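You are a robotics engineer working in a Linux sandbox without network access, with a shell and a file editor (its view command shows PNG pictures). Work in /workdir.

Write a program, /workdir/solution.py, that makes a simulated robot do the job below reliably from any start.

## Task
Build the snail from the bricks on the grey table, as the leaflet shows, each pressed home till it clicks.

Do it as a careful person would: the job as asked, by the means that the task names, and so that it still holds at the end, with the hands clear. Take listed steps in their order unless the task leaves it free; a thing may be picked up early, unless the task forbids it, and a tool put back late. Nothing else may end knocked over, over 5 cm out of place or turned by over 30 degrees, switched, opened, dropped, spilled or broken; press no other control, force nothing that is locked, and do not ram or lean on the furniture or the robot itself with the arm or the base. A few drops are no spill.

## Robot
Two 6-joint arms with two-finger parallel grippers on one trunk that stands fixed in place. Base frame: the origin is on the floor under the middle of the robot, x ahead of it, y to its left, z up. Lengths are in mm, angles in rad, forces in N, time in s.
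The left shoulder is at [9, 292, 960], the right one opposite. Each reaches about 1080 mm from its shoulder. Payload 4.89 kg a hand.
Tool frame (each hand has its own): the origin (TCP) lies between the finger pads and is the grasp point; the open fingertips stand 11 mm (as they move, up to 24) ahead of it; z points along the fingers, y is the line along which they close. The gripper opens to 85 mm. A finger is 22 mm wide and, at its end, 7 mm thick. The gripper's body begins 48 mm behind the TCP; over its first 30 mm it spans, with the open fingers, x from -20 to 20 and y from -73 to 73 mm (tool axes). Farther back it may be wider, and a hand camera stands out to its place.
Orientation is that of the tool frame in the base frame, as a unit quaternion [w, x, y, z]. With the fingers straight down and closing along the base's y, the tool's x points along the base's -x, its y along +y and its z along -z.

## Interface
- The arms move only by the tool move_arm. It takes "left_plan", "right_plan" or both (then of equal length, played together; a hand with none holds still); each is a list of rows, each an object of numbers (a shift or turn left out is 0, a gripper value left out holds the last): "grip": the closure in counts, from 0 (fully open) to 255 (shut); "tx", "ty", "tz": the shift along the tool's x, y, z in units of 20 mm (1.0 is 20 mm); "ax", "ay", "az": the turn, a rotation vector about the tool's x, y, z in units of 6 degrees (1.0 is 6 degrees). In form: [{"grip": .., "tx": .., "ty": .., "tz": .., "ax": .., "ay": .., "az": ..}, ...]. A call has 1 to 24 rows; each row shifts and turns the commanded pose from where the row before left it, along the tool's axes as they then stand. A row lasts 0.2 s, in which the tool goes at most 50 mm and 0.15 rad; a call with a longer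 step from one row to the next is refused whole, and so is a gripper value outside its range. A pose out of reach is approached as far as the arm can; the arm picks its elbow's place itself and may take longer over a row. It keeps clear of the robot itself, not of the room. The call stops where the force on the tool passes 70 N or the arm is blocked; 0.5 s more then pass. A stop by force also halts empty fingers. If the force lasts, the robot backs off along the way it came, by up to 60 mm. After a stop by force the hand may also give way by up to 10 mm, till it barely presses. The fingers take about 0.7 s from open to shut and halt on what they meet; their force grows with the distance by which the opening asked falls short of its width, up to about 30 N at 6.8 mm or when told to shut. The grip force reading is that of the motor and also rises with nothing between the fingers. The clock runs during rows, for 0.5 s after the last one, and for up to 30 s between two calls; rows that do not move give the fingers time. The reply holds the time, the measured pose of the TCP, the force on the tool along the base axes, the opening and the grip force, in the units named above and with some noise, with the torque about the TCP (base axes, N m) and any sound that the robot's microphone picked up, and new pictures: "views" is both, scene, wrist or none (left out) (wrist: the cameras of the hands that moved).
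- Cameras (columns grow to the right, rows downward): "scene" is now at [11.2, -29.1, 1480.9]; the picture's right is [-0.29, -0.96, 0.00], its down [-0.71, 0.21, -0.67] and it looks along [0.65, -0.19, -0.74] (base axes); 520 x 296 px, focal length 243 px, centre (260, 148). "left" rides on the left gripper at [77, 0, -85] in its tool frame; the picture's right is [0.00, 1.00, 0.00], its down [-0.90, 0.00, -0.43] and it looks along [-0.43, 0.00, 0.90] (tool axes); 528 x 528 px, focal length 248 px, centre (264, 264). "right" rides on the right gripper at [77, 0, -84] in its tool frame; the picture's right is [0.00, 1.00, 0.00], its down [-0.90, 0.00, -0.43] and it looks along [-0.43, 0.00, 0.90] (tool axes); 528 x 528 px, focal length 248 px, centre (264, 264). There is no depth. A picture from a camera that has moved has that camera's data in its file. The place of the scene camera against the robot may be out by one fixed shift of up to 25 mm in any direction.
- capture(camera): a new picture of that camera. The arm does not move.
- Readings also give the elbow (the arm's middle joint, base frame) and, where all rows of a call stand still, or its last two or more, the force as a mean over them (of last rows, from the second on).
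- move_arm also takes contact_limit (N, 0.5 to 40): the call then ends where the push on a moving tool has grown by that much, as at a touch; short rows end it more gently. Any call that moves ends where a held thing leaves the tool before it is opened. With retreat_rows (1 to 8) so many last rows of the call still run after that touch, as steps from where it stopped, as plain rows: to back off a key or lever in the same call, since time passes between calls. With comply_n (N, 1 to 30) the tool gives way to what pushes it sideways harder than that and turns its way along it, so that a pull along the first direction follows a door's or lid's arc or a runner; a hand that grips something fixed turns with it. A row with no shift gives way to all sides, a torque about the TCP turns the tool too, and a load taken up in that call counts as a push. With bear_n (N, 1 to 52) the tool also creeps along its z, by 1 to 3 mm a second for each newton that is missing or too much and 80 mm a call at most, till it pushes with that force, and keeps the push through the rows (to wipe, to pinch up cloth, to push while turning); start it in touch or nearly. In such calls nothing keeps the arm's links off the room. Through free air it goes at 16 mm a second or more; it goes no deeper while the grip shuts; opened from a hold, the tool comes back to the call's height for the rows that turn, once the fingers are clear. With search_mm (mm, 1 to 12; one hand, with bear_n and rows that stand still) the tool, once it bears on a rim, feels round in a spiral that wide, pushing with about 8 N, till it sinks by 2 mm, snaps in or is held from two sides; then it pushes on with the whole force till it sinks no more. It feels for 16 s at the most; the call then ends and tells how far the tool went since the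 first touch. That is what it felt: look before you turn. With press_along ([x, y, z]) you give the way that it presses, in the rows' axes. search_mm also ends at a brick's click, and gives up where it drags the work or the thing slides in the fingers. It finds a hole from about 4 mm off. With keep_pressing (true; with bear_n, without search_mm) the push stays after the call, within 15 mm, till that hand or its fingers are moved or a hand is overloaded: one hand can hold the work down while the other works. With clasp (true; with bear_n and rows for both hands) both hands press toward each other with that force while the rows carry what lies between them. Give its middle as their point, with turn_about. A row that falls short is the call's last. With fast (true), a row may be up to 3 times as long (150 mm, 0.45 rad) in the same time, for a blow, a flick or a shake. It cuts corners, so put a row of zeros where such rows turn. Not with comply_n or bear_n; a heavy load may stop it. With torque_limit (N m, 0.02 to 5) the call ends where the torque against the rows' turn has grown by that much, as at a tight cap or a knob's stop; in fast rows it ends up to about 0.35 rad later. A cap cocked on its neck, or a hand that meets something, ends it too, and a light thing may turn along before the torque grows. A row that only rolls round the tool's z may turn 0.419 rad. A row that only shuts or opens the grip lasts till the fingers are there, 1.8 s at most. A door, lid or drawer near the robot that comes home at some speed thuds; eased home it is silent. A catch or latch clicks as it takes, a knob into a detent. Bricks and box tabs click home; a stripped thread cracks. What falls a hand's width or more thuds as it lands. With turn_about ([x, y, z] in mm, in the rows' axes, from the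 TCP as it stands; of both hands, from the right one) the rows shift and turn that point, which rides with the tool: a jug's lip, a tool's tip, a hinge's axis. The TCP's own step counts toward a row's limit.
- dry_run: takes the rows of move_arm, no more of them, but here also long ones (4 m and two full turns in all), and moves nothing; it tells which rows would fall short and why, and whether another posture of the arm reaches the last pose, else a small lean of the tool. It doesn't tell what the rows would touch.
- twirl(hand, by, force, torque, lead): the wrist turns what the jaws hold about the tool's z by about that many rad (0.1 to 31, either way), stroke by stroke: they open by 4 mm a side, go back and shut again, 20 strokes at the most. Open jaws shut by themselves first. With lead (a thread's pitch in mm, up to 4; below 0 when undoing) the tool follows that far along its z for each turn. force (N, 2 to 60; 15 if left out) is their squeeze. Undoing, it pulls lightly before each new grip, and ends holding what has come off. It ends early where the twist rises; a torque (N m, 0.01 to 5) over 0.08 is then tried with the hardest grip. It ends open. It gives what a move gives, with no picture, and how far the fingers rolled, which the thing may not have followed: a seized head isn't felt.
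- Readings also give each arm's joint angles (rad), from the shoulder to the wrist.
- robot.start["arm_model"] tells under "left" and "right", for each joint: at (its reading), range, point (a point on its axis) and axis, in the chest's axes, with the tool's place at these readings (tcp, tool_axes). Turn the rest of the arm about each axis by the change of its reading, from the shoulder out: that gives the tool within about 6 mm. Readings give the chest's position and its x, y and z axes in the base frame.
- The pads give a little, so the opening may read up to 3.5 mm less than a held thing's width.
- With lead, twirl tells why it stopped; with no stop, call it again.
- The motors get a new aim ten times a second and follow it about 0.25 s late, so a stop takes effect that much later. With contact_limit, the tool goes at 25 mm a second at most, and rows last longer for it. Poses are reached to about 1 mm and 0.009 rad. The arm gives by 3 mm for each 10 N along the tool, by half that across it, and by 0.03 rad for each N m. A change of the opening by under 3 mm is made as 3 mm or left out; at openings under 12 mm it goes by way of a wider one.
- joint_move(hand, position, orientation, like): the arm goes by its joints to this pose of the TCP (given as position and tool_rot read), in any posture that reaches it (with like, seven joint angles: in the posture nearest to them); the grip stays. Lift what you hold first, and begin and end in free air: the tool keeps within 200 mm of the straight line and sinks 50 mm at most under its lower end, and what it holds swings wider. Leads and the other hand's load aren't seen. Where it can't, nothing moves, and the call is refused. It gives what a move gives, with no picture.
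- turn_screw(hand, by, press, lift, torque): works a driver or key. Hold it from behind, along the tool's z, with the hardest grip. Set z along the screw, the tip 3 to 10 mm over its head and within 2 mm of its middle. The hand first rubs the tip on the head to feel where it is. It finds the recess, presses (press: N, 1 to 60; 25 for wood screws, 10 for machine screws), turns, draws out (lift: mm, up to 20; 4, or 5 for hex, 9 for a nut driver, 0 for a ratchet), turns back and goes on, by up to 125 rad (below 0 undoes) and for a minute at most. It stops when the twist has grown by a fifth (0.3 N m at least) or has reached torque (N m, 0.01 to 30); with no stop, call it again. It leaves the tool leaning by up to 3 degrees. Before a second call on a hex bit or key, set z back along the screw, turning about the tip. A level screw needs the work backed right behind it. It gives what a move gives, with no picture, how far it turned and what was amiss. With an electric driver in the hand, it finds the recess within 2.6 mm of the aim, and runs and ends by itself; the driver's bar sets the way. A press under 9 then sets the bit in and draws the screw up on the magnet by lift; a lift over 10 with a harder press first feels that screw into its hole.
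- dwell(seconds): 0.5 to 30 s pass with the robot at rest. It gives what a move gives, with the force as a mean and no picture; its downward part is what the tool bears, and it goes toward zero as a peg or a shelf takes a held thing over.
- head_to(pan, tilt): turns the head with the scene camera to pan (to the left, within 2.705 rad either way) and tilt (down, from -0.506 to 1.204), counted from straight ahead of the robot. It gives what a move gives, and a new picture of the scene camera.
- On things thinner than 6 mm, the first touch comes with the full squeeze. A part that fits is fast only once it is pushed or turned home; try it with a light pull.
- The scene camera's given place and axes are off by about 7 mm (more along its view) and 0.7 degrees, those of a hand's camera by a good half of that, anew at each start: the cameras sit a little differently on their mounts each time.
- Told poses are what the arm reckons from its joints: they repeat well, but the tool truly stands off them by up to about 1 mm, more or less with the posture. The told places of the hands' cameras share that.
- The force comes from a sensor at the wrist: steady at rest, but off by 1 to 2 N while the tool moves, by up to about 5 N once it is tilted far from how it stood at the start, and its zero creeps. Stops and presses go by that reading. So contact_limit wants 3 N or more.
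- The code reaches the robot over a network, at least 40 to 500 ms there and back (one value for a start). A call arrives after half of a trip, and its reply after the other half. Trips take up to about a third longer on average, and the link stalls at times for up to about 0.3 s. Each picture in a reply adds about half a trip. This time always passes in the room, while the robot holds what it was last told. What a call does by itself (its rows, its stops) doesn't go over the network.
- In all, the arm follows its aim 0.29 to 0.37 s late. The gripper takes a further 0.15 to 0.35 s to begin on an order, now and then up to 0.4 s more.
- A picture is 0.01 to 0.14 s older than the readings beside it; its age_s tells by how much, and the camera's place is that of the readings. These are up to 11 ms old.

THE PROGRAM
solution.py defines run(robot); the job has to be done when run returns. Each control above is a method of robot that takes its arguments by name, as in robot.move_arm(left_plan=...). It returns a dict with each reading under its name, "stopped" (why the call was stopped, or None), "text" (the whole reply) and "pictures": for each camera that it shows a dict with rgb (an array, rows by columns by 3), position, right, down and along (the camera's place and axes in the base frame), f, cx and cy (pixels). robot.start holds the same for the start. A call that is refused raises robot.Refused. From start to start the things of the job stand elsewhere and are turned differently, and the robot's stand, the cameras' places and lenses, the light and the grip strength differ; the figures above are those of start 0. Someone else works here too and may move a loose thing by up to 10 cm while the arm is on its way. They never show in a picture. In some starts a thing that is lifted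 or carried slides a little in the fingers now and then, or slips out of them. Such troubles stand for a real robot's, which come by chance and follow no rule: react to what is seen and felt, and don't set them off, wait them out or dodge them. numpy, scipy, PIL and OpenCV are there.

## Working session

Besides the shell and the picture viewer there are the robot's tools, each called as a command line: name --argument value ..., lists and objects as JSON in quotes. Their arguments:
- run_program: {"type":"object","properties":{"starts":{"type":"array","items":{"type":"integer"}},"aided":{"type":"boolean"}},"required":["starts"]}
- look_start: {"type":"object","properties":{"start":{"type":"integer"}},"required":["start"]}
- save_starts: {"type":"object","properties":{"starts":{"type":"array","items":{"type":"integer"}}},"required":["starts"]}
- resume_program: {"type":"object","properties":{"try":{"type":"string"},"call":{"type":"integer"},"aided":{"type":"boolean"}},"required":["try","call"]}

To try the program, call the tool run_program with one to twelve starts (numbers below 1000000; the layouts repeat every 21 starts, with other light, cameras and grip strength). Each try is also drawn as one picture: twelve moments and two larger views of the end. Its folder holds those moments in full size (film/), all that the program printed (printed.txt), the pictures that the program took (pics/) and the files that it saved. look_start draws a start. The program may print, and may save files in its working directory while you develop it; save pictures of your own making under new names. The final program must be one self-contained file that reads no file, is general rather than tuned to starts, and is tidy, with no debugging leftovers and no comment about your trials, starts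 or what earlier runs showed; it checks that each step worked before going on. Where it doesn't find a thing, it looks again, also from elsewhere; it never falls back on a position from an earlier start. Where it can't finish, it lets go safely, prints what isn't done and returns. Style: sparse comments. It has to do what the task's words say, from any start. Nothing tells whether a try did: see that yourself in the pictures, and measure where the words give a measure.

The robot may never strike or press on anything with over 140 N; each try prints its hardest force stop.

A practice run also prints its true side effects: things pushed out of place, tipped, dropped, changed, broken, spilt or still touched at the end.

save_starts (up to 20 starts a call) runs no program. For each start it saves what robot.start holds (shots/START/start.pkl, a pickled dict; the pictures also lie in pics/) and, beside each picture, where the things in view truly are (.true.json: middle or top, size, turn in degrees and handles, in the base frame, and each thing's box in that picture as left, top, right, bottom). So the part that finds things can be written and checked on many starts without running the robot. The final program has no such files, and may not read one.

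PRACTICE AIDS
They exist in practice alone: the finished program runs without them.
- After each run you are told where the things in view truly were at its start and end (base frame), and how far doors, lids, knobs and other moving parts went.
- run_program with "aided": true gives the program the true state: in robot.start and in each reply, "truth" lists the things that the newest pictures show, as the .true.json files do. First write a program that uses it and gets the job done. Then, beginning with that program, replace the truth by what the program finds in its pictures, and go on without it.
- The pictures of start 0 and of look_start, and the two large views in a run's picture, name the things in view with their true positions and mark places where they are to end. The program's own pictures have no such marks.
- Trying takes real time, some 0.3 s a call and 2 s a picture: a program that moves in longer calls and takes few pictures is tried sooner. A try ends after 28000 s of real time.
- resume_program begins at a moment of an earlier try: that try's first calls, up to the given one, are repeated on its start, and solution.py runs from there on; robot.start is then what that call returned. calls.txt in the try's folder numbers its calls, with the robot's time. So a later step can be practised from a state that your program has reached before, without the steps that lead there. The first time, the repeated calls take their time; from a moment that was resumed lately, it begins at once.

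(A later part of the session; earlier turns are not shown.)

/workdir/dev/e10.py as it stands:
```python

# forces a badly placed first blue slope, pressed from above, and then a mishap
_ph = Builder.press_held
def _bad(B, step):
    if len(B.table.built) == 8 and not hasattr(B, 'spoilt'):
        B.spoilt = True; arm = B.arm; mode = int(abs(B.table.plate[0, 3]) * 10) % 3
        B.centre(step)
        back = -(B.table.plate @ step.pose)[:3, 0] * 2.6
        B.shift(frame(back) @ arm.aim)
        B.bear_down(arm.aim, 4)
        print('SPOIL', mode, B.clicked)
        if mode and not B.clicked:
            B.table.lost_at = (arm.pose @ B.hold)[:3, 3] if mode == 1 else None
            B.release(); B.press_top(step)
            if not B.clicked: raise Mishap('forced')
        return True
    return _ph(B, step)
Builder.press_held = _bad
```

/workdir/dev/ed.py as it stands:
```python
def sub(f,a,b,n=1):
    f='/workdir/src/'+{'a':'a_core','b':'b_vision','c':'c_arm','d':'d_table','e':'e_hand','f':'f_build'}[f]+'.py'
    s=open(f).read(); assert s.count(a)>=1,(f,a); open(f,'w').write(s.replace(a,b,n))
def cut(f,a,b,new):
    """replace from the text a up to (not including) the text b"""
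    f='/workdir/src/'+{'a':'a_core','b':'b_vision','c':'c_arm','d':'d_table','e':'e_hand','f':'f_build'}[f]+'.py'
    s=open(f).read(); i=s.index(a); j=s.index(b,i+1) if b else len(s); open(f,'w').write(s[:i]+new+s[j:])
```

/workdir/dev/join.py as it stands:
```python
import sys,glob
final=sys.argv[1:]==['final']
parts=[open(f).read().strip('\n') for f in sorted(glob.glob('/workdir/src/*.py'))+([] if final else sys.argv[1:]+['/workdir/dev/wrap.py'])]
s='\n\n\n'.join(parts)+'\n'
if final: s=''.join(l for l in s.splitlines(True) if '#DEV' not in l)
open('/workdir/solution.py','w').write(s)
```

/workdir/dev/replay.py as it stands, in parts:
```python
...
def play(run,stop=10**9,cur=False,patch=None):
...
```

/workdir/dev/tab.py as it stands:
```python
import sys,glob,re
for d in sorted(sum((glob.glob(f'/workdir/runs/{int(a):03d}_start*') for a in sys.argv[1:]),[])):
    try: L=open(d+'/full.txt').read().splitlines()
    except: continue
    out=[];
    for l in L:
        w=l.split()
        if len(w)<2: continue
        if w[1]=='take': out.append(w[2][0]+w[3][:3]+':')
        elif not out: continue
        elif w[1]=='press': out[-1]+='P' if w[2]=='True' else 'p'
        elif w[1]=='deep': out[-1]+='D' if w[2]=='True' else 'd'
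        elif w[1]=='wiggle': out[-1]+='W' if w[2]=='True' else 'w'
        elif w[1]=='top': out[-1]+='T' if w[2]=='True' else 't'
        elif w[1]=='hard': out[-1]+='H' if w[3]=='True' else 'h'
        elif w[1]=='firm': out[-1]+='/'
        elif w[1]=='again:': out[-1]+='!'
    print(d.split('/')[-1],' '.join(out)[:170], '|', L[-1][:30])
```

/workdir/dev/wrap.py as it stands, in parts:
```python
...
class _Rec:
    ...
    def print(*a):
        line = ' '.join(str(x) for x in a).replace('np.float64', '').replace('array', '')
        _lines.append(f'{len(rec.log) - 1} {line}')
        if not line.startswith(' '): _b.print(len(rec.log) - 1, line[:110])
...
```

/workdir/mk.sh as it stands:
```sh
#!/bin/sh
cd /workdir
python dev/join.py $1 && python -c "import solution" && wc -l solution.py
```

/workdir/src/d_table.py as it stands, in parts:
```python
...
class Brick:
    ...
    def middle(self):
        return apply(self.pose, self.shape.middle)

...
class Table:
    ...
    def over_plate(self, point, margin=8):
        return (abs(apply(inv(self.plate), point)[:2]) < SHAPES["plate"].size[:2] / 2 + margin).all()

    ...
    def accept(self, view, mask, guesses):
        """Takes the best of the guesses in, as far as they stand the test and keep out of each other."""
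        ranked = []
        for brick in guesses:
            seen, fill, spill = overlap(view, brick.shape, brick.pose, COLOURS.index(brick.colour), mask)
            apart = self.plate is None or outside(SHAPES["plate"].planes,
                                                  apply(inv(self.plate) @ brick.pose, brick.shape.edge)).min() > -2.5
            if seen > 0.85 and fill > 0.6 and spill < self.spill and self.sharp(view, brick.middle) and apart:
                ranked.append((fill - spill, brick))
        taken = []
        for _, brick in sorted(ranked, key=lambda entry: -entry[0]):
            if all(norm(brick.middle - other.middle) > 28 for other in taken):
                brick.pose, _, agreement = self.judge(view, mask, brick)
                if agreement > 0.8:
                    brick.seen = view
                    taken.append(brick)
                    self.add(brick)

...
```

```bash
cd /workdir && python - <<'E'
import sys; sys.path[:0]=['dev']
from replay import *
def patch(G):
    old=G['Table'].add
    def add(t,b):
        print('ADD',G['rob'].k,b.colour,b.kind,b.middle.round(), t.plate is not None and G['apply'](G['inv'](t.plate),b.middle).round(1)); old(t,b)
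    G['Table'].add=add
    r=G['Builder'].relocate
    def rel(B,b,*a): print('REL',b.middle,[(x.colour,x.kind,x.middle.round()) for x in B.table.loose if x.colour=='white'],B.table.plate[:3,3]); return r(B,b,*a)
    G['Builder'].relocate=rel
G=play('19:44',19,patch=patch)
E
```

```text
ADD 11 yellow slope [ 641. -247.  753.] [-104.1  138.6   11.6]
ADD 11 yellow 2x3 [ 714. -148.  753.] [ -5.8 212.7  11.6]
ADD 11 yellow 2x4 [ 952. -427.  753.] [ 141.1 -123.1   11.7]
ADD 12 red 2x2 [ 906. -575.  753.] [  54.4 -251.6   12.2]
ADD 14 blue 2x4 [1005. -662.  753.] [ 124.4 -363.3   12.2]
ADD 15 white round [ 604. -314.  753.] [-158.7   85.8   11.3]
ADD 15 pink 2x2 [ 694. -214.  753.] [-44.2 155.4  11.3]
ADD 16 yellow 2x2 [ 498. -157.  753.] [-215.6  267.2   11.1]
ADD 16 blue slope [ 579. -102.  753.] [-122.3  296.2   11.1]
ADD 16 yellow 2x3 [ 648. -118.  753.] [-60.2 260.9  11.1]
ADD 16 white round [ 706. -327.  753.] [-65.2  44.4  11.1]
ADD 17 blue slope [499.   9. 753.] [-166.3  426.    11.1]
 level 740.94 mount [-1.38  5.33  1.51] leaflet 169 [ 845.82 -194.9   740.94] -48.5 211.0 15.7 [] 56.4
REL [ 706.24 -326.58  752.54] [('white', 'round', array([ 706., -327.,  753.]))] [ 781.54 -350.16  741.49]
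relocate white round 1.0 pitch -0.0 0.0 left 1.0 32
ADD 18 white round [ 604. -314.  753.] [-159.2   85.1   11.3]
again: the white round is not where it was
stopped: 
 Traceback (most recent call last):
  File "sol", line 1668, in run
  File "sol", line 1610, in build
  File "sol", line 1598, in recover
  File "sol", line 1027, in find_plate
  File "sol", line 962, in look_at
  File "sol", line 911, in move
  File "sol", line 584, in follow
  File "sol", line 566, in call
  File "/workdir/dev/replay.py", line 21, in f
    if s.k>=len(s.log) or s.k>s.stop: raise End()
                                      ^^^^^^^^^^^
replay.End
```

```bash
cd /workdir && python - <<'E'
import sys; sys.path[:0]=['dev']
from ed import *
cut('d','''            apart = self.plate is None or''','''            if seen > 0.85 and fill''','''            apart = not self.over_plate(brick.middle)
''')
E
grep -n "\.update(" src/*.py; sed -i 's/mode = int(abs(B.table.plate\[0, 3\]) \* 10) % 3/mode = 1 + int(abs(B.table.plate[0, 3]) * 10) % 2/' dev/e10.py; ./mk.sh dev/e10.py
```

```text
src/e_hand.py:83:        self.table.update(view, [(self.held.shape, self.arm.pose @ self.hold)] if self.held else [])
src/e_hand.py:156:                    table.update(view)
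src/e_hand.py:229:            table.update(view)
src/f_build.py:293:        self.table.update(view, [(self.held.shape, self.arm.pose @ self.hold)])
src/f_build.py:324:        self.table.update(view, [(step.shape, pose)])
1729 solution.py
```

run_program --starts '[12,26,48,23]' --aided true

```text
start 12: the program ran to its end; ended at 588 s after 258 calls; force stops 0; side effects: none; picture: runs/020_start12/film.png
truly, at the start (base frame, mm): green base plate middle [950.0, -475.0, 745.0], turned 58.0 degrees; yellow two-by-two sloped brick middle [656.0, -188.0, 752.0], turned -95.0 degrees; yellow two-by-four brick middle [828.0, -444.0, 752.0], turned 52.0 degrees; yellow two-by-three brick middle [721.0, -360.0, 752.0], turned -148.0 degrees; blue two-by-four brick middle [1096.0, -562.0, 752.0], turned -3.0 degrees; yellow two-by-two brick middle [825.0, -353.0, 752.0], turned 21.0 degrees; red two-by-two brick middle [988.0, -670.0, 752.0], turned 31.0 degrees; pink two-by-two brick middle [693.0, -274.0, 752.0], turned 71.0 degrees; yellow two-by-three brick middle [624.0, -328.0, 752.0], turned -65.0 degrees; blue two-by-two sloped brick middle [498.0, -72.0, 752.0], turned -177.0 degrees; blue two-by-two sloped brick middle [779.0, -193.0, 752.0], turned -2.0 degrees; white round brick middle [541.0, 36.0, 752.0], turned 17.0 degrees; snail leaflet middle [920.0, -170.0, 887.0], turned -47.0 degrees
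truly, at the end (base frame, mm): green base plate middle [919.0, -473.0, 745.0], turned 58.0 degrees; yellow two-by-two sloped brick middle [885.0, -528.0, 758.0], turned -122.0 degrees; yellow two-by-four brick middle [911.0, -487.0, 758.0], turned 58.0 degrees; yellow two-by-three brick middle [940.0, -439.0, 758.0], turned -122.0 degrees; blue two-by-four brick middle [911.0, -487.0, 777.0], turned -122.0 degrees; yellow two-by-two brick middle [944.0, -432.0, 777.0], turned 58.0 degrees; red two-by-two brick middle [902.0, -501.0, 796.0], turned 58.0 degrees; pink two-by-two brick middle [919.0, -473.0, 796.0], turned 58.0 degrees; yellow two-by-three brick middle [948.0, -426.0, 797.0], turned 58.0 degrees; blue two-by-two sloped brick middle [919.0, -473.0, 816.0], turned 58.0 degrees; blue two-by-two sloped brick middle [902.0, -501.0, 816.0], turned -122.0 degrees; white round brick middle [944.0, -432.0, 816.0], turned 58.0 degrees; snail leaflet middle [920.0, -170.0, 887.0], turned -47.0 degrees
19 move plate
82 relocate blue 2x4 1.0 pitch -0.56 -0.56 left 1.0 31
124 relocate red 2x2 1.0 pitch -0.28 -0.28 left 1.0 31
196 SPOIL 2 False
202 again: forced
258 the snail is built

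start 26: the program ran to its end; ended at 499 s after 211 calls; force stops 0; side effects: none; picture: runs/020_start26/film.png
truly, at the start (base frame, mm): green base plate middle [818.0, -407.0, 745.0], turned -124.0 degrees; yellow two-by-two sloped brick middle [570.0, -145.0, 752.0], turned 4.0 degrees; yellow two-by-four brick middle [964.0, -465.0, 752.0], turned -155.0 degrees; yellow two-by-three brick middle [660.0, -264.0, 752.0], turned -38.0 degrees; blue two-by-four brick middle [954.0, -604.0, 752.0], turned -21.0 degrees; yellow two-by-two brick middle [775.0, -297.0, 752.0], turned -10.0 degrees; red two-by-two brick middle [842.0, -523.0, 752.0], turned -26.0 degrees; pink two-by-two brick middle [725.0, -345.0, 752.0], turned -19.0 degrees; yellow two-by-three brick middle [526.0, -208.0, 752.0], turned 59.0 degrees; blue two-by-two sloped brick middle [640.0, -125.0, 752.0], turned 117.0 degrees; blue two-by-two sloped brick middle [651.0, -329.0, 752.0], turned -145.0 degrees; white round brick middle [706.0, -199.0, 752.0], turned 160.0 degrees
truly, at the end (base frame, mm): green base plate middle [819.0, -409.0, 745.0], turned -125.0 degrees; yellow two-by-two sloped brick middle [782.0, -461.0, 758.0], turned -125.0 degrees; yellow two-by-four brick middle [810.0, -422.0, 758.0], turned -125.0 degrees; yellow two-by-three brick middle [842.0, -376.0, 758.0], turned 55.0 degrees; blue two-by-four brick middle [810.0, -422.0, 777.0], turned 55.0 degrees; yellow two-by-two brick middle [846.0, -369.0, 777.0], turned -35.0 degrees; red two-by-two brick middle [801.0, -435.0, 797.0], turned -125.0 degrees; pink two-by-two brick middle [819.0, -409.0, 796.0], turned -35.0 degrees; yellow two-by-three brick middle [851.0, -363.0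, 797.0], turned 55.0 degrees; blue two-by-two sloped brick middle [819.0, -409.0, 816.0], turned 55.0 degrees; blue two-by-two sloped brick middle [801.0, -435.0, 816.0], turned -125.0 degrees; white round brick middle [846.0, -369.0, 816.0], turned 145.0 degrees; snail leaflet middle [955.0, -212.0, 887.0], turned -43.0 degrees
150 SPOIL 1 False
156 again: forced
165 again: the blue slope is not where it was
211 the snail is built

start 48: the program ran to its end; ended at 528 s after 224 calls; force stops 0; side effects: none; picture: runs/020_start48/film.png
truly, at the start (base frame, mm): green base plate middle [768.0, -317.0, 745.0], turned 33.0 degrees; yellow two-by-two sloped brick middle [484.0, -141.0, 752.0], turned 9.0 degrees; yellow two-by-four brick middle [963.0, -419.0, 752.0], turned -43.0 degrees; yellow two-by-three brick middle [878.0, -356.0, 752.0], turned 16.0 degrees; blue two-by-four brick middle [872.0, -496.0, 752.0], turned 112.0 degrees; yellow two-by-two brick middle [562.0, -182.0, 752.0], turned -76.0 degrees; red two-by-two brick middle [832.0, -407.0, 752.0], turned 24.0 degrees; pink two-by-two brick middle [576.0, -13.0, 752.0], turned -46.0 degrees; yellow two-by-three brick middle [756.0, 1.0, 752.0], turned 34.0 degrees; blue two-by-two sloped brick middle [688.0, -175.0, 752.0], turned 17.0 degrees; blue two-by-two sloped brick middle [584.0, -112.0, 752.0], turned -17.0 degrees; white round brick middle [618.0, -209.0, 752.0], turned -41.0 degrees
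truly, at the end (base frame, mm): green base plate middle [767.0, -318.0, 745.0], turned 33.0 degrees; yellow two-by-two sloped brick middle [713.0, -353.0, 758.0], turned -147.0 degrees; yellow two-by-four brick middle [753.0, -326.0, 758.0], turned 33.0 degrees; yellow two-by-three brick middle [800.0, -296.0, 758.0], turned 33.0 degrees; blue two-by-four brick middle [754.0, -326.0, 777.0], turned -147.0 degrees; yellow two-by-two brick middle [807.0, -291.0, 777.0], turned -57.0 degrees; red two-by-two brick middle [740.0, -335.0, 796.0], turned -57.0 degrees; pink two-by-two brick middle [767.0, -318.0, 796.0], turned -57.0 degrees; yellow two-by-three brick middle [814.0, -287.0, 796.0], turned 33.0 degrees; blue two-by-two sloped brick middle [740.0, -335.0, 816.0], turned -146.0 degrees; blue two-by-two sloped brick middle [767.0, -318.0, 816.0], turned 33.0 degrees; white round brick middle [807.0, -291.0, 816.0], turned -57.0 degrees; snail leaflet middle [967.0, -246.0, 887.0], turned -43.0 degrees
128 relocate yellow 2x3 1.0 pitch 0.56 0.56 left 1.0 31
165 SPOIL 2 False
171 again: forced
224 the snail is built

start 23: the program ran to its end; ended at 409 s after 210 calls; force stops 0; side effects: none; picture: runs/020_start23/film.png
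truly, at the start (base frame, mm): green base plate middle [781.0, -348.0, 745.0], turned -163.0 degrees; yellow two-by-two sloped brick middle [641.0, -246.0, 752.0], turned 81.0 degrees; yellow two-by-four brick middle [951.0, -425.0, 752.0], turned 34.0 degrees; yellow two-by-three brick middle [648.0, -117.0, 752.0], turned -156.0 degrees; blue two-by-four brick middle [1006.0, -660.0, 752.0], turned -40.0 degrees; yellow two-by-two brick middle [497.0, -156.0, 752.0], turned -174.0 degrees; red two-by-two brick middle [906.0, -572.0, 752.0], turned 117.0 degrees; pink two-by-two brick middle [693.0, -213.0, 752.0], turned -58.0 degrees; yellow two-by-three brick middle [714.0, -147.0, 752.0], turned 161.0 degrees; blue two-by-two sloped brick middle [498.0, 11.0, 752.0], turned 63.0 degrees; blue two-by-two sloped brick middle [578.0, -101.0, 752.0], turned -42.0 degrees; white round brick middle [604.0, -313.0, 752.0], turned -119.0 degrees
truly, at the end (base frame, mm): green base plate middle [780.0, -348.0, 745.0], turned -162.0 degrees; yellow two-by-two sloped brick middle [720.0, -368.0, 758.0], turned -162.0 degrees; yellow two-by-four brick middle [765.0, -353.0, 758.0], turned 18.0 degrees; yellow two-by-three brick middle [834.0, -331.0, 796.0], turned -162.0 degrees; blue two-by-four brick middle [765.0, -353.0, 777.0], turned -162.0 degrees; yellow two-by-two brick middle [826.0, -333.0, 777.0], turned -162.0 degrees; red two-by-two brick middle [750.0, -358.0, 796.0], turned 108.0 degrees; pink two-by-two brick middle [780.0, -348.0, 797.0], turned -72.0 degrees; yellow two-by-three brick middle [818.0, -336.0, 758.0], turned -162.0 degrees; blue two-by-two sloped brick middle [780.0, -348.0, 816.0], turned 19.0 degrees; blue two-by-two sloped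 brick middle [750.0, -358.0, 816.0], turned -162.0 degrees; white round brick middle [826.0, -333.0, 816.0], turned -72.0 degrees; snail leaflet middle [892.0, -156.0, 887.0], turned -48.0 degrees
63 relocate blue 2x4 1.0 pitch -0.28 -0.28 left 1.0 31
157 SPOIL 1 False
163 again: forced
210 the snail is built
```

```bash
cd /workdir && ./mk.sh
```

```text
1710 solution.py
```

run_program --starts '[63,64,66,67,70,71,72,73,74,76,80,82]' --aided true

```text
start 63: the program ran to its end; ended at 407 s after 176 calls; force stops 0; side effects: none; picture: runs/021_start63/film.png
truly, at the start (base frame, mm): green base plate middle [784.0, -331.0, 745.0], turned -58.0 degrees; yellow two-by-two sloped brick middle [608.0, -239.0, 752.0], turned -128.0 degrees; yellow two-by-four brick middle [940.0, -527.0, 752.0], turned -46.0 degrees; yellow two-by-three brick middle [586.0, 6.0, 752.0], turned 49.0 degrees; blue two-by-four brick middle [898.0, -432.0, 752.0], turned -34.0 degrees; yellow two-by-two brick middle [434.0, -102.0, 752.0], turned 153.0 degrees; red two-by-two brick middle [946.0, -631.0, 752.0], turned -122.0 degrees; pink two-by-two brick middle [715.0, -190.0, 752.0], turned 126.0 degrees; yellow two-by-three brick middle [537.0, -179.0, 752.0], turned 104.0 degrees; blue two-by-two sloped brick middle [708.0, -25.0, 752.0], turned 80.0 degrees; blue two-by-two sloped brick middle [606.0, -137.0, 752.0], turned 135.0 degrees; white round brick middle [632.0, -322.0, 752.0], turned 140.0 degrees
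truly, at the end (base frame, mm): green base plate middle [785.0, -331.0, 745.0], turned -59.0 degrees; yellow two-by-two sloped brick middle [752.0, -276.0, 758.0], turned 121.0 degrees; yellow two-by-four brick middle [777.0, -318.0, 758.0], turned -59.0 degrees; yellow two-by-three brick middle [813.0, -380.0, 797.0], turned -60.0 degrees; blue two-by-four brick middle [777.0, -318.0, 777.0], turned -59.0 degrees; yellow two-by-two brick middle [809.0, -373.0, 777.0], turned 121.0 degrees; red two-by-two brick middle [768.0, -304.0, 796.0], turned -59.0 degrees; pink two-by-two brick middle [785.0, -331.0, 796.0], turned 121.0 degrees; yellow two-by-three brick middle [805.0, -366.0, 758.0], turned -59.0 degrees; blue two-by-two sloped brick middle [785.0, -331.0, 816.0], turned -59.0 degrees; blue two-by-two sloped brick middle [768.0, -304.0, 816.0], turned 121.0 degrees; white round brick middle [809.0, -373.0, 816.0], turned 120.0 degrees; snail leaflet middle [946.0, -215.0, 887.0], turned -47.0 degrees
36 again: the yellow slope is not where it was
176 the snail is built

start 64: the program ran to its end; ended at 458 s after 227 calls; force stops 0; side effects: none; picture: runs/021_start64/film.png
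truly, at the start (base frame, mm): green base plate middle [746.0, -287.0, 745.0], turned 141.0 degrees; yellow two-by-two sloped brick middle [574.0, -176.0, 752.0], turned -16.0 degrees; yellow two-by-four brick middle [1022.0, -502.0, 752.0], turned -32.0 degrees; yellow two-by-three brick middle [591.0, -87.0, 752.0], turned -105.0 degrees; blue two-by-four brick middle [1096.0, -674.0, 752.0], turned -149.0 degrees; yellow two-by-two brick middle [610.0, -249.0, 752.0], turned 21.0 degrees; red two-by-two brick middle [790.0, -510.0, 752.0], turned 62.0 degrees; pink two-by-two brick middle [622.0, 3.0, 752.0], turned -13.0 degrees; yellow two-by-three brick middle [449.0, 27.0, 752.0], turned 44.0 degrees; blue two-by-two sloped brick middle [467.0, -125.0, 752.0], turned 77.0 degrees; blue two-by-two sloped brick middle [647.0, -133.0, 752.0], turned 85.0 degrees; white round brick middle [531.0, -41.0, 752.0], turned -47.0 degrees
truly, at the end (base frame, mm): green base plate middle [744.0, -288.0, 745.0], turned 140.0 degrees; yellow two-by-two sloped brick middle [694.0, -247.0, 758.0], turned 140.0 degrees; yellow two-by-three brick middle [774.0, -314.0, 758.0], turned 140.0 degrees; blue two-by-four brick middle [731.0, -278.0, 777.0], turned -40.0 degrees; yellow two-by-two brick middle [780.0, -319.0, 777.0], turned 50.0 degrees; red two-by-two brick middle [719.0, -267.0, 796.0], turned 140.0 degrees; pink two-by-two brick middle [744.0, -288.0, 797.0], turned -40.0 degrees; yellow two-by-three brick middle [787.0, -324.0, 796.0], turned -40.0 degrees; blue two-by-two sloped brick middle [744.0, -288.0, 816.0], turned -40.0 degrees; blue two-by-two sloped brick middle [719.0, -267.0, 816.0], turned 140.0 degrees; white round brick middle [780.0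, -319.0, 816.0], turned -39.0 degrees; snail leaflet middle [939.0, -192.0, 887.0], turned -45.0 degrees
18 relocate yellow 2x4 1.0 pitch -0.28 -0.28 left 1.0 31
36 again: the plate has moved
100 relocate blue 2x4 1.0 pitch -0.84 -0.84 left 1.0 31
141 again: the red 2x2 is not where it was
171 again: the yellow 2x3 is not where it was
227 the snail is built

start 66: the program ran to its end; ended at 417 s after 213 calls; force stops 0; side effects: none; picture: runs/021_start66/film.png
truly, at the start (base frame, mm): green base plate middle [786.0, -321.0, 745.0], turned 132.0 degrees; yellow two-by-two sloped brick middle [759.0, -421.0, 752.0], turned 23.0 degrees; yellow two-by-four brick middle [1091.0, -561.0, 752.0], turned -89.0 degrees; yellow two-by-three brick middle [655.0, -261.0, 752.0], turned 85.0 degrees; blue two-by-four brick middle [821.0, -490.0, 752.0], turned -115.0 degrees; yellow two-by-two brick middle [727.0, -141.0, 752.0], turned 117.0 degrees; red two-by-two brick middle [914.0, -397.0, 752.0], turned -124.0 degrees; pink two-by-two brick middle [640.0, -172.0, 752.0], turned -158.0 degrees; yellow two-by-three brick middle [592.0, -220.0, 752.0], turned -46.0 degrees; blue two-by-two sloped brick middle [792.0, -197.0, 752.0], turned 30.0 degrees; blue two-by-two sloped brick middle [459.0, -104.0, 752.0], turned -25.0 degrees; white round brick middle [551.0, -63.0, 752.0], turned -8.0 degrees
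truly, at the end (base frame, mm): green base plate middle [774.0, -296.0, 745.0], turned 132.0 degrees; yellow two-by-two sloped brick middle [731.0, -249.0, 758.0], turned 132.0 degrees; yellow two-by-three brick middle [801.0, -326.0, 758.0], turned -48.0 degrees; blue two-by-four brick middle [763.0, -284.0, 777.0], turned -48.0 degrees; yellow two-by-two brick middle [806.0, -332.0, 777.0], turned 42.0 degrees; red two-by-two brick middle [752.0, -273.0, 796.0], turned 42.0 degrees; pink two-by-two brick middle [774.0, -296.0, 796.0], turned -138.0 degrees; yellow two-by-three brick middle [811.0, -338.0, 796.0], turned 132.0 degrees; blue two-by-two sloped brick middle [752.0, -273.0, 816.0], turned 132.0 degrees; blue two-by-two sloped brick middle [774.0, -296.0, 816.0], turned -48.0 degrees; white round brick middle [806.0, -332.0, 816.0], turned -48.0 degrees; snail leaflet middle [942.0, -204.0, 887.0], turned -46.0 degrees
17 relocate yellow 2x4 1.0 pitch -0.56 -0.56 left 1.0 63
169 again: the blue slope left the fingers
177 relocate blue slope -0.72 pitch -0.56 0.98 left 0.67 31
213 the snail is built

start 67: the program ran to its end; ended at 429 s after 187 calls; force stops 0; side effects: none; picture: runs/021_start67/film.png
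truly, at the start (base frame, mm): green base plate middle [824.0, -325.0, 745.0], turned 142.0 degrees; yellow two-by-two sloped brick middle [580.0, -254.0, 752.0], turned 135.0 degrees; yellow two-by-four brick middle [703.0, -366.0, 752.0], turned -112.0 degrees; yellow two-by-three brick middle [647.0, -222.0, 752.0], turned 7.0 degrees; blue two-by-four brick middle [834.0, -512.0, 752.0], turned 41.0 degrees; yellow two-by-two brick middle [748.0, -433.0, 752.0], turned -87.0 degrees; red two-by-two brick middle [816.0, -447.0, 752.0], turned 130.0 degrees; pink two-by-two brick middle [423.0, -23.0, 752.0], turned -3.0 degrees; yellow two-by-three brick middle [614.0, -82.0, 752.0], turned -124.0 degrees; blue two-by-two sloped brick middle [474.0, -62.0, 752.0], turned -96.0 degrees; blue two-by-two sloped brick middle [773.0, -181.0, 752.0], turned -87.0 degrees; white round brick middle [518.0, -147.0, 752.0], turned -24.0 degrees
truly, at the end (base frame, mm): green base plate middle [829.0, -325.0, 745.0], turned 144.0 degrees; yellow two-by-two sloped brick middle [777.0, -288.0, 758.0], turned 144.0 degrees; yellow two-by-four brick middle [816.0, -316.0, 758.0], turned -36.0 degrees; yellow two-by-three brick middle [862.0, -349.0, 758.0], turned -36.0 degrees; blue two-by-four brick middle [816.0, -316.0, 777.0], turned 144.0 degrees; yellow two-by-two brick middle [868.0, -353.0, 777.0], turned -36.0 degrees; red two-by-two brick middle [803.0, -307.0, 796.0], turned -126.0 degrees; pink two-by-two brick middle [829.0, -325.0, 796.0], turned -36.0 degrees; yellow two-by-three brick middle [875.0, -358.0, 796.0], turned 144.0 degrees; blue two-by-two sloped brick middle [829.0, -325.0, 816.0], turned -36.0 degrees; blue two-by-two sloped brick middle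 [803.0, -307.0, 816.0], turned 144.0 degrees; white round brick middle [868.0, -353.0, 816.0], turned -35.0 degrees; snail leaflet middle [948.0, -201.0, 887.0], turned -46.0 degrees
187 the snail is built

start 70: the program ran to its end; ended at 435 s after 233 calls; force stops 1, the hardest at 70 N; side effects: none; picture: runs/021_start70/film.png
truly, at the start (base frame, mm): green base plate middle [801.0, -322.0, 745.0], turned 83.0 degrees; yellow two-by-two sloped brick middle [556.0, -122.0, 752.0], turned 49.0 degrees; yellow two-by-four brick middle [880.0, -449.0, 752.0], turned 165.0 degrees; yellow two-by-three brick middle [732.0, -118.0, 752.0], turned 132.0 degrees; blue two-by-four brick middle [1008.0, -454.0, 752.0], turned 119.0 degrees; yellow two-by-two brick middle [725.0, -439.0, 752.0], turned 131.0 degrees; red two-by-two brick middle [953.0, -580.0, 752.0], turned 76.0 degrees; pink two-by-two brick middle [598.0, -220.0, 752.0], turned 72.0 degrees; yellow two-by-three brick middle [669.0, -184.0, 752.0], turned -157.0 degrees; blue two-by-two sloped brick middle [528.0, -66.0, 752.0], turned 11.0 degrees; blue two-by-two sloped brick middle [412.0, -87.0, 752.0], turned -29.0 degrees; white round brick middle [645.0, -112.0, 752.0], turned 151.0 degrees; snail leaflet middle [931.0, -176.0, 887.0], turned -45.0 degrees
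truly, at the end (base frame, mm): green base plate middle [800.0, -322.0, 745.0], turned 83.0 degrees; yellow two-by-two sloped brick middle [792.0, -386.0, 758.0], turned -97.0 degrees; yellow two-by-four brick middle [798.0, -338.0, 758.0], turned 83.0 degrees; yellow two-by-three brick middle [807.0, -267.0, 797.0], turned 83.0 degrees; blue two-by-four brick middle [798.0, -338.0, 777.0], turned 83.0 degrees; yellow two-by-two brick middle [806.0, -275.0, 777.0], turned 173.0 degrees; red two-by-two brick middle [796.0, -354.0, 796.0], turned -7.0 degrees; pink two-by-two brick middle [800.0, -322.0, 797.0], turned 83.0 degrees; yellow two-by-three brick middle [805.0, -283.0, 758.0], turned -97.0 degrees; blue two-by-two sloped brick middle [796.0, -354.0, 816.0], turned -97.0 degrees; blue two-by-two sloped brick middle [800.0, -322.0, 816.0], turned 83.0 degrees; white round brick middle [806.0, -275.0, 816.0], turned 173.0 degrees; snail leaflet middle [931.0, -176.0, 887.0], turned -45.0 degrees
19 again: the yellow 2x4 is not where it was
44 again: the yellow slope left the fingers
80 relocate blue 2x4 1.0 pitch -0.28 -0.28 left 1.0 31
127 again: the red 2x2 left the fingers
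150 again: the pink 2x2 left the fingers
165 relocate yellow 2x3 1.0 pitch 0.14 0.14 left 1.0 47
233 the snail is built

start 71: the program ran to its end; ended at 468 s after 146 calls; force stops 0; side effects: none; picture: runs/021_start71/film.png
truly, at the start (base frame, mm): green base plate middle [871.0, -378.0, 745.0], turned -49.0 degrees; yellow two-by-two sloped brick middle [637.0, -213.0, 752.0], turned 75.0 degrees; yellow two-by-four brick middle [1048.0, -579.0, 752.0], turned -105.0 degrees; yellow two-by-three brick middle [738.0, -299.0, 752.0], turned 154.0 degrees; blue two-by-four brick middle [886.0, -555.0, 752.0], turned 127.0 degrees; yellow two-by-two brick middle [825.0, -475.0, 752.0], turned -173.0 degrees; red two-by-two brick middle [954.0, -533.0, 752.0], turned -13.0 degrees; pink two-by-two brick middle [790.0, -195.0, 752.0], turned 14.0 degrees; yellow two-by-three brick middle [542.0, -111.0, 752.0], turned 105.0 degrees; blue two-by-two sloped brick middle [652.0, -127.0, 752.0], turned 9.0 degrees; blue two-by-two sloped brick middle [577.0, 35.0, 752.0], turned -154.0 degrees; white round brick middle [704.0, -242.0, 752.0], turned -119.0 degrees
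truly, at the end (base frame, mm): green base plate middle [919.0, -388.0, 745.0], turned -48.0 degrees; yellow two-by-two sloped brick middle [637.0, -213.0, 752.0], turned 75.0 degrees; yellow two-by-four brick middle [1048.0, -579.0, 752.0], turned -105.0 degrees; yellow two-by-three brick middle [738.0, -299.0, 752.0], turned 154.0 degrees; blue two-by-four brick middle [886.0, -555.0, 752.0], turned 127.0 degrees; yellow two-by-two brick middle [825.0, -475.0, 752.0], turned -173.0 degrees; red two-by-two brick middle [954.0, -533.0, 752.0], turned -13.0 degrees; pink two-by-two brick middle [790.0, -195.0, 752.0], turned 14.0 degrees; yellow two-by-three brick middle [542.0, -111.0, 752.0], turned 105.0 degrees; blue two-by-two sloped brick middle [652.0, -127.0, 752.0], turned 9.0 degrees; blue two-by-two sloped brick middle [577.0, 35.0, 752.0], turned -154.0 degrees; white round brick middle [704.0, -242.0, 752.0], turned -119.0 degrees; snail leaflet middle [975.0, -227.0, 887.0], turned -45.0 degrees
78 move plate
145 stopped: the yellow 2x4 was not found
146 not built in: yellow 2x4, yellow slope, yellow 2x3, blue 2x4, yellow 2x2, red 2x2, pink 2x2, yellow 2x3, blue

start 72: the program ran to its end; ended at 386 s after 194 calls; force stops 1, the hardest at 70 N; side effects: none; picture: runs/021_start72/film.png
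truly, at the start (base frame, mm): green base plate middle [752.0, -320.0, 745.0], turned 41.0 degrees; yellow two-by-two sloped brick middle [554.0, -237.0, 752.0], turned 50.0 degrees; yellow two-by-four brick middle [956.0, -492.0, 752.0], turned 121.0 degrees; yellow two-by-three brick middle [618.0, -164.0, 752.0], turned -25.0 degrees; blue two-by-four brick middle [1086.0, -547.0, 752.0], turned 48.0 degrees; yellow two-by-two brick middle [532.0, -26.0, 752.0], turned -36.0 degrees; red two-by-two brick middle [871.0, -376.0, 752.0], turned 109.0 degrees; pink two-by-two brick middle [497.0, -70.0, 752.0], turned -103.0 degrees; yellow two-by-three brick middle [525.0, -144.0, 752.0], turned -56.0 degrees; blue two-by-two sloped brick middle [392.0, -38.0, 752.0], turned -149.0 degrees; blue two-by-two sloped brick middle [741.0, -185.0, 752.0], turned 108.0 degrees; white round brick middle [674.0, -203.0, 752.0], turned -121.0 degrees
truly, at the end (base frame, mm): green base plate middle [751.0, -322.0, 745.0], turned 41.0 degrees; yellow two-by-two sloped brick middle [703.0, -364.0, 758.0], turned -139.0 degrees; yellow two-by-four brick middle [739.0, -333.0, 758.0], turned 41.0 degrees; yellow two-by-three brick middle [782.0, -296.0, 758.0], turned 41.0 degrees; blue two-by-four brick middle [739.0, -333.0, 777.0], turned 41.0 degrees; yellow two-by-two brick middle [788.0, -291.0, 777.0], turned -49.0 degrees; red two-by-two brick middle [727.0, -343.0, 797.0], turned -49.0 degrees; pink two-by-two brick middle [751.0, -322.0, 796.0], turned -139.0 degrees; yellow two-by-three brick middle [794.0, -285.0, 796.0], turned 41.0 degrees; blue two-by-two sloped brick middle [751.0, -322.0, 816.0], turned 41.0 degrees; blue two-by-two sloped brick middle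 [727.0, -343.0, 816.0], turned -139.0 degrees; white round brick middle [787.0, -291.0, 816.0], turned -49.0 degrees; snail leaflet middle [956.0, -215.0, 887.0], turned -47.0 degrees
66 relocate blue 2x4 1.0 pitch -0.7 -0.7 left 1.0 63
194 the snail is built

start 73: the program ran to its end; ended at 679 s after 295 calls; force stops 0; side effects: none; picture: runs/021_start73/film.png
truly, at the start (base frame, mm): green base plate middle [737.0, -306.0, 745.0], turned 133.0 degrees; yellow two-by-two sloped brick middle [863.0, -268.0, 752.0], turned -105.0 degrees; yellow two-by-four brick middle [1059.0, -601.0, 752.0], turned 122.0 degrees; yellow two-by-three brick middle [665.0, -183.0, 752.0], turned 47.0 degrees; blue two-by-four brick middle [848.0, -403.0, 752.0], turned -156.0 degrees; yellow two-by-two brick middle [539.0, 19.0, 752.0], turned -13.0 degrees; red two-by-two brick middle [962.0, -646.0, 752.0], turned -172.0 degrees; pink two-by-two brick middle [707.0, -37.0, 752.0], turned 177.0 degrees; yellow two-by-three brick middle [569.0, -200.0, 752.0], turned -106.0 degrees; blue two-by-two sloped brick middle [498.0, -171.0, 752.0], turned 115.0 degrees; blue two-by-two sloped brick middle [715.0, -131.0, 752.0], turned -112.0 degrees; white round brick middle [404.0, -41.0, 752.0], turned 150.0 degrees
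truly, at the end (base frame, mm): green base plate middle [736.0, -307.0, 745.0], turned 133.0 degrees; yellow two-by-two sloped brick middle [692.0, -260.0, 758.0], turned 133.0 degrees; yellow two-by-four brick middle [725.0, -295.0, 758.0], turned 133.0 degrees; yellow two-by-three brick middle [763.0, -336.0, 758.0], turned -47.0 degrees; blue two-by-four brick middle [725.0, -295.0, 777.0], turned 133.0 degrees; yellow two-by-two brick middle [769.0, -342.0, 777.0], turned -47.0 degrees; red two-by-two brick middle [714.0, -283.0, 796.0], turned -137.0 degrees; pink two-by-two brick middle [736.0, -307.0, 796.0], turned -137.0 degrees; yellow two-by-three brick middle [774.0, -348.0, 797.0], turned 133.0 degrees; blue two-by-two sloped brick middle [736.0, -306.0, 816.0], turned -47.0 degrees; blue two-by-two sloped brick middle [714.0, -283.0, 816.0], turned 133.0 degrees; white round brick middle [769.0, -342.0, 816.0], turned 43.0 degrees; snail leaflet middle [939.0, -192.0, 887.0], turned -45.0 degrees
18 relocate yellow 2x4 1.0 pitch -0.56 -0.56 left 1.0 31
52 again: the yellow slope left the fingers
61 relocate yellow slope -0.74 pitch -0.0 0.0 left -0.74 31
79 relocate yellow slope -0.75 pitch -0.0 0.0 left -0.75 31
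97 relocate yellow slope -0.74 pitch -0.0 0.0 left -0.74 31
115 relocate yellow slope -0.74 pitch -0.7 0.98 left 0.75 31
188 relocate red 2x2 1.0 pitch -0.14 -0.14 left 1.0 31
211 relocate pink 2x2 1.0 pitch -0.14 -0.14 left 1.0 31
295 the snail is built

start 74: the program ran to its end; ended at 439 s after 181 calls; force stops 0; side effects: none; picture: runs/021_start74/film.png
truly, at the start (base frame, mm): green base plate middle [820.0, -290.0, 745.0], turned -39.0 degrees; yellow two-by-two sloped brick middle [568.0, -214.0, 752.0], turned 142.0 degrees; yellow two-by-four brick middle [894.0, -488.0, 752.0], turned 53.0 degrees; yellow two-by-three brick middle [461.0, -55.0, 752.0], turned 144.0 degrees; blue two-by-four brick middle [977.0, -420.0, 752.0], turned 76.0 degrees; yellow two-by-two brick middle [721.0, -376.0, 752.0], turned -63.0 degrees; red two-by-two brick middle [838.0, -449.0, 752.0], turned -176.0 degrees; pink two-by-two brick middle [620.0, -319.0, 752.0], turned -128.0 degrees; yellow two-by-three brick middle [488.0, -153.0, 752.0], turned -177.0 degrees; blue two-by-two sloped brick middle [375.0, -82.0, 752.0], turned 131.0 degrees; blue two-by-two sloped brick middle [639.0, 33.0, 752.0], turned -122.0 degrees; white round brick middle [667.0, -260.0, 752.0], turned 28.0 degrees; snail leaflet middle [923.0, -186.0, 887.0], turned -42.0 degrees
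truly, at the end (base frame, mm): green base plate middle [822.0, -292.0, 745.0], turned -38.0 degrees; yellow two-by-two sloped brick middle [771.0, -253.0, 758.0], turned 142.0 degrees; yellow two-by-four brick middle [809.0, -282.0, 758.0], turned 142.0 degrees; yellow two-by-three brick middle [866.0, -326.0, 796.0], turned -38.0 degrees; yellow two-by-two brick middle [860.0, -321.0, 777.0], turned -38.0 degrees; red two-by-two brick middle [796.0, -272.0, 797.0], turned -128.0 degrees; pink two-by-two brick middle [822.0, -292.0, 797.0], turned -128.0 degrees; yellow two-by-three brick middle [853.0, -316.0, 758.0], turned 142.0 degrees; blue two-by-two sloped brick middle [822.0, -292.0, 816.0], turned -38.0 degrees; blue two-by-two sloped brick middle [796.0, -272.0, 816.0], turned 142.0 degrees; white round brick middle [860.0, -321.0, 816.0], turned -128.0 degrees; snail leaflet middle [923.0, -186.0, 887.0], turned -42.0 degrees
70 again: the blue 2x4 left the fingers
181 the snail is built

start 76: the program ran to its end; ended at 424 s after 181 calls; force stops 0; side effects: none; picture: runs/021_start76/film.png
truly, at the start (base frame, mm): green base plate middle [753.0, -388.0, 745.0], turned 131.0 degrees; yellow two-by-two sloped brick middle [801.0, -237.0, 752.0], turned 5.0 degrees; yellow two-by-four brick middle [937.0, -385.0, 752.0], turned 28.0 degrees; yellow two-by-three brick middle [682.0, -199.0, 752.0], turned -53.0 degrees; blue two-by-four brick middle [1067.0, -549.0, 752.0], turned 154.0 degrees; yellow two-by-two brick middle [597.0, -219.0, 752.0], turned -149.0 degrees; red two-by-two brick middle [942.0, -463.0, 752.0], turned 57.0 degrees; pink two-by-two brick middle [594.0, -129.0, 752.0], turned -122.0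 degrees; yellow two-by-three brick middle [592.0, -300.0, 752.0], turned -63.0 degrees; blue two-by-two sloped brick middle [748.0, -148.0, 752.0], turned 73.0 degrees; blue two-by-two sloped brick middle [848.0, -287.0, 752.0], turned 28.0 degrees; white round brick middle [525.0, -76.0, 752.0], turned 140.0 degrees
truly, at the end (base frame, mm): green base plate middle [753.0, -389.0, 745.0], turned 132.0 degrees; yellow two-by-two sloped brick middle [710.0, -342.0, 758.0], turned 132.0 degrees; yellow two-by-four brick middle [742.0, -377.0, 758.0], turned -48.0 degrees; yellow two-by-three brick middle [790.0, -431.0, 797.0], turned 132.0 degrees; yellow two-by-two brick middle [785.0, -425.0, 777.0], turned 132.0 degrees; red two-by-two brick middle [732.0, -365.0, 796.0], turned -138.0 degrees; pink two-by-two brick middle [753.0, -389.0, 796.0], turned -138.0 degrees; yellow two-by-three brick middle [780.0, -419.0, 758.0], turned 132.0 degrees; blue two-by-two sloped brick middle [753.0, -389.0, 816.0], turned -48.0 degrees; blue two-by-two sloped brick middle [732.0, -365.0, 816.0], turned 132.0 degrees; white round brick middle [785.0, -425.0, 816.0], turned 132.0 degrees; snail leaflet middle [939.0, -192.0, 887.0], turned -45.0 degrees
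65 relocate blue 2x4 1.0 pitch -0.42 -0.42 left 1.0 31
181 the snail is built

start 80: the program ran to its end; ended at 496 s after 254 calls; force stops 0; side effects: none; picture: runs/021_start80/film.png
truly, at the start (base frame, mm): green base plate middle [789.0, -368.0, 745.0], turned -130.0 degrees; yellow two-by-two sloped brick middle [582.0, -145.0, 752.0], turned 127.0 degrees; yellow two-by-four brick middle [936.0, -478.0, 752.0], turned -49.0 degrees; yellow two-by-three brick middle [760.0, -211.0, 752.0], turned 171.0 degrees; blue two-by-four brick middle [949.0, -608.0, 752.0], turned 32.0 degrees; yellow two-by-two brick middle [668.0, -184.0, 752.0], turned -12.0 degrees; red two-by-two brick middle [1086.0, -455.0, 752.0], turned 142.0 degrees; pink two-by-two brick middle [634.0, -109.0, 752.0], turned -169.0 degrees; yellow two-by-three brick middle [755.0, -14.0, 752.0], turned 16.0 degrees; blue two-by-two sloped brick middle [582.0, 0.0, 752.0], turned -84.0 degrees; blue two-by-two sloped brick middle [668.0, -351.0, 752.0], turned 109.0 degrees; white round brick middle [630.0, -229.0, 752.0], turned 59.0 degrees
truly, at the end (base frame, mm): green base plate middle [788.0, -371.0, 745.0], turned -133.0 degrees; yellow two-by-two sloped brick middle [745.0, -418.0, 758.0], turned -133.0 degrees; yellow two-by-four brick middle [778.0, -383.0, 758.0], turned -133.0 degrees; yellow two-by-three brick middle [816.0, -341.0, 758.0], turned -133.0 degrees; blue two-by-four brick middle [778.0, -383.0, 777.0], turned 47.0 degrees; yellow two-by-two brick middle [821.0, -335.0, 777.0], turned -43.0 degrees; pink two-by-two brick middle [788.0, -371.0, 797.0], turned 137.0 degrees; yellow two-by-three brick middle [826.0, -330.0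, 796.0], turned 47.0 degrees; blue two-by-two sloped brick middle [788.0, -371.0, 816.0], turned 47.0 degrees; blue two-by-two sloped brick middle [767.0, -394.0, 816.0], turned -133.0 degrees; white round brick middle [821.0, -335.0, 816.0], turned 137.0 degrees; snail leaflet middle [970.0, -218.0, 887.0], turned -44.0 degrees
75 again: the blue 2x4 left the fingers
107 relocate red 2x2 1.0 pitch -0.7 -0.7 left 1.0 31
170 again: the yellow 2x3 is not where it was
173 again: the yellow 2x3 is not where it was
220 again: the white round left the fingers
228 relocate white round 0.04 pitch 0.7 -0.83 left 1.0 32
254 the snail is built

start 82: the program ran to its end; ended at 388 s after 197 calls; force stops 0; side effects: none; picture: runs/021_start82/film.png
truly, at the start (base frame, mm): green base plate middle [830.0, -290.0, 745.0], turned -60.0 degrees; yellow two-by-two sloped brick middle [739.0, -187.0, 752.0], turned 133.0 degrees; yellow two-by-four brick middle [978.0, -482.0, 752.0], turned -104.0 degrees; yellow two-by-three brick middle [525.0, -99.0, 752.0], turned 87.0 degrees; blue two-by-four brick middle [1034.0, -604.0, 752.0], turned 115.0 degrees; yellow two-by-two brick middle [616.0, -134.0, 752.0], turned -40.0 degrees; red two-by-two brick middle [752.0, -374.0, 752.0], turned 137.0 degrees; pink two-by-two brick middle [610.0, -264.0, 752.0], turned 161.0 degrees; yellow two-by-three brick middle [852.0, -476.0, 752.0], turned 160.0 degrees; blue two-by-two sloped brick middle [444.0, 7.0, 752.0], turned -43.0 degrees; blue two-by-two sloped brick middle [698.0, -328.0, 752.0], turned -12.0 degrees; white round brick middle [672.0, -382.0, 752.0], turned 64.0 degrees
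truly, at the end (base frame, mm): green base plate middle [831.0, -289.0, 745.0], turned -60.0 degrees; yellow two-by-two sloped brick middle [799.0, -234.0, 758.0], turned 120.0 degrees; yellow two-by-four brick middle [823.0, -275.0, 758.0], turned -60.0 degrees; yellow two-by-three brick middle [859.0, -338.0, 797.0], turned -60.0 degrees; yellow two-by-two brick middle [855.0, -331.0, 777.0], turned -60.0 degrees; red two-by-two brick middle [815.0, -261.0, 796.0], turned -150.0 degrees; pink two-by-two brick middle [831.0, -289.0, 796.0], turned 120.0 degrees; yellow two-by-three brick middle [851.0, -324.0, 758.0], turned 120.0 degrees; blue two-by-two sloped brick middle [831.0, -289.0, 816.0], turned -60.0 degrees; blue two-by-two sloped brick middle [815.0, -261.0, 816.0], turned 120.0 degrees; white round brick middle [855.0, -331.0, 816.0], turned 30.0 degrees; snail leaflet middle [939.0, -192.0, 887.0], turned -45.0 degrees
18 relocate yellow 2x4 1.0 pitch -0.14 -0.14 left 1.0 31
79 relocate blue 2x4 1.0 pitch -0.42 -0.42 left 1.0 63
197 the snail is built
```

```bash
cd /workdir && cat runs/021_start71/full.txt | cut -c1-220 | head -40; python dev/tab.py 21; python dev/replay.py calls 21:70 | grep -B3 -A2 "passed its\|e force on the tool pa"; python dev/replay.py calls 21:72 | grep -B3 -A2 "passed its\|e force on the tool pa"
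```

```text
37    identify yellow 0.75 None
56    identify yellow 0.75 None
73    identify yellow 0.75 None
78    identify yellow 0.75 None
78  level 741.31 mount [-1.08 -1.51  3.26] leaflet 158 [ 927.57 -268.28  741.31] -44.3 209.0 15.7 [('yellow', '2x4')] 255.6
78 move plate
102    identify yellow 0.75 None
122    identify yellow 0.75 None
139    identify yellow 1.23 ('2x3', ([ 542.33, -111.11,  751.95]), (1.0))
144    identify yellow 0.75 None
145 stopped: the yellow 2x4 was not found
146 not built in: yellow 2x4, yellow slope, yellow 2x3, blue 2x4, yellow 2x2, red 2x2, pink 2x2, yellow 2x3, blue slope, blue slope, white round
021_start63 y2x4:pwT yslo:! yslo:P y2x3:pwT b2x4:pT y2x2:P r2x2:P p2x2:P y2x3:pW bslo:pW bslo:P wrou:P | 176 the snail is built
021_start64 y2x4:! y2x4:pT yslo:P y2x3:pT b2x4:pT y2x2:P r2x2:! r2x2:pW p2x2:pW y2x3:! y2x3:P bslo:pW bslo:P wrou:P | 227 the snail is built
021_start66 y2x4:pwT yslo:P y2x3:pT b2x4:pT y2x2:P r2x2:pW p2x2:P y2x3:P bslo:P bslo:! bslo:P wrou:P | 213 the snail is built
021_start67 y2x4:pT yslo:P y2x3:pwT b2x4:pT y2x2:P r2x2:pW p2x2:pW y2x3:pW bslo:pW bslo:pW wrou:P | 187 the snail is built
021_start70 y2x4:! y2x4:pT yslo:! yslo:P y2x3:pT b2x4:pT y2x2:P r2x2:! r2x2:P p2x2:! p2x2:P y2x3:P bslo:P bslo:P wrou:P | 233 the snail is built
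021_start71  | 146 not built in: yellow 2x4, 
021_start72 y2x4:pwT yslo:P y2x3:pT b2x4:pT y2x2:P r2x2:P p2x2:pW y2x3:P bslo:P bslo:pT wrou:P | 194 the snail is built
021_start73 y2x4:pT yslo:! yslo:P y2x3:pT b2x4:pT y2x2:P r2x2:P p2x2:P y2x3:P bslo:P bslo:P wrou:P | 295 the snail is built
021_start74 y2x4:pT yslo:P y2x3:pT b2x4:! b2x4:pT y2x2:P r2x2:P p2x2:P y2x3:P bslo:pW bslo:P wrou:P | 181 the snail is built
021_start76 y2x4:pT yslo:P y2x3:pT b2x4:pT y2x2:P r2x2:P p2x2:P y2x3:P bslo:P bslo:P wrou:P | 181 the snail is built
021_start80 y2x4:pT yslo:P y2x3:pT b2x4:! b2x4:pT y2x2:P r2x2:P p2x2:pwtpwtP y2x3:! y2x3:! y2x3:P bslo:pW bslo:P wrou:! wrou:P | 254 the snail is built
021_start82 y2x4:pT yslo:P y2x3:pT b2x4:pT y2x2:P r2x2:pW p2x2:P y2x3:P bslo:P bslo:P wrou:P | 197 the snail is built
32 move 1 g 117 [799.6, -339.3, 779.7] 46.9 [-0.1, 0.1, 0.2]   
33 move 1 [799.3, -338.1, 809.0] 46.2 [-0.3, 0.4, -0.3]   
34 move 1 g 255 [799.4, -338.4, 808.9] 0.0 [-0.2, 0.3, -0.5]   
35 move 17 34 [799.3, -338.8, 793.4] 0.0 [-1.3, -0.2, 2.8] click ight hand): the force on the tool passed its limit 
36 move 1 [799.5, -338.8, 804.3] 0.0 [-0.2, -0.1, -0.5]   
37 move 2 g 117 [799.4, -338.7, 804.7] 45.9 [-0.1, 0.1, -0.6]   PIC
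60 move 1 g 117 [781.9, -294.5, 778.9] 46.5 [-0.4, -0.5, -0.1]   
61 move 1 [782.3, -294.9, 809.0] 46.5 [0.3, -0.2, -0.8]   
62 move 1 g 255 [782.4, -294.8, 809.5] 0.0 [0.0, 0.0, -0.4]   
63 move 17 34 [782.1, -295.1, 793.2] 0.0 [-0.4, -0.2, 0.8] click ight hand): the force on the tool passed its limit 
64 move 1 [782.5, -294.2, 805.2] 0.0 [0.0, -0.4, -0.5]   
65 move 2 g 117 [782.6, -294.3, 805.2] 45.6 [-0.2, -0.2, -0.3]   PIC
```

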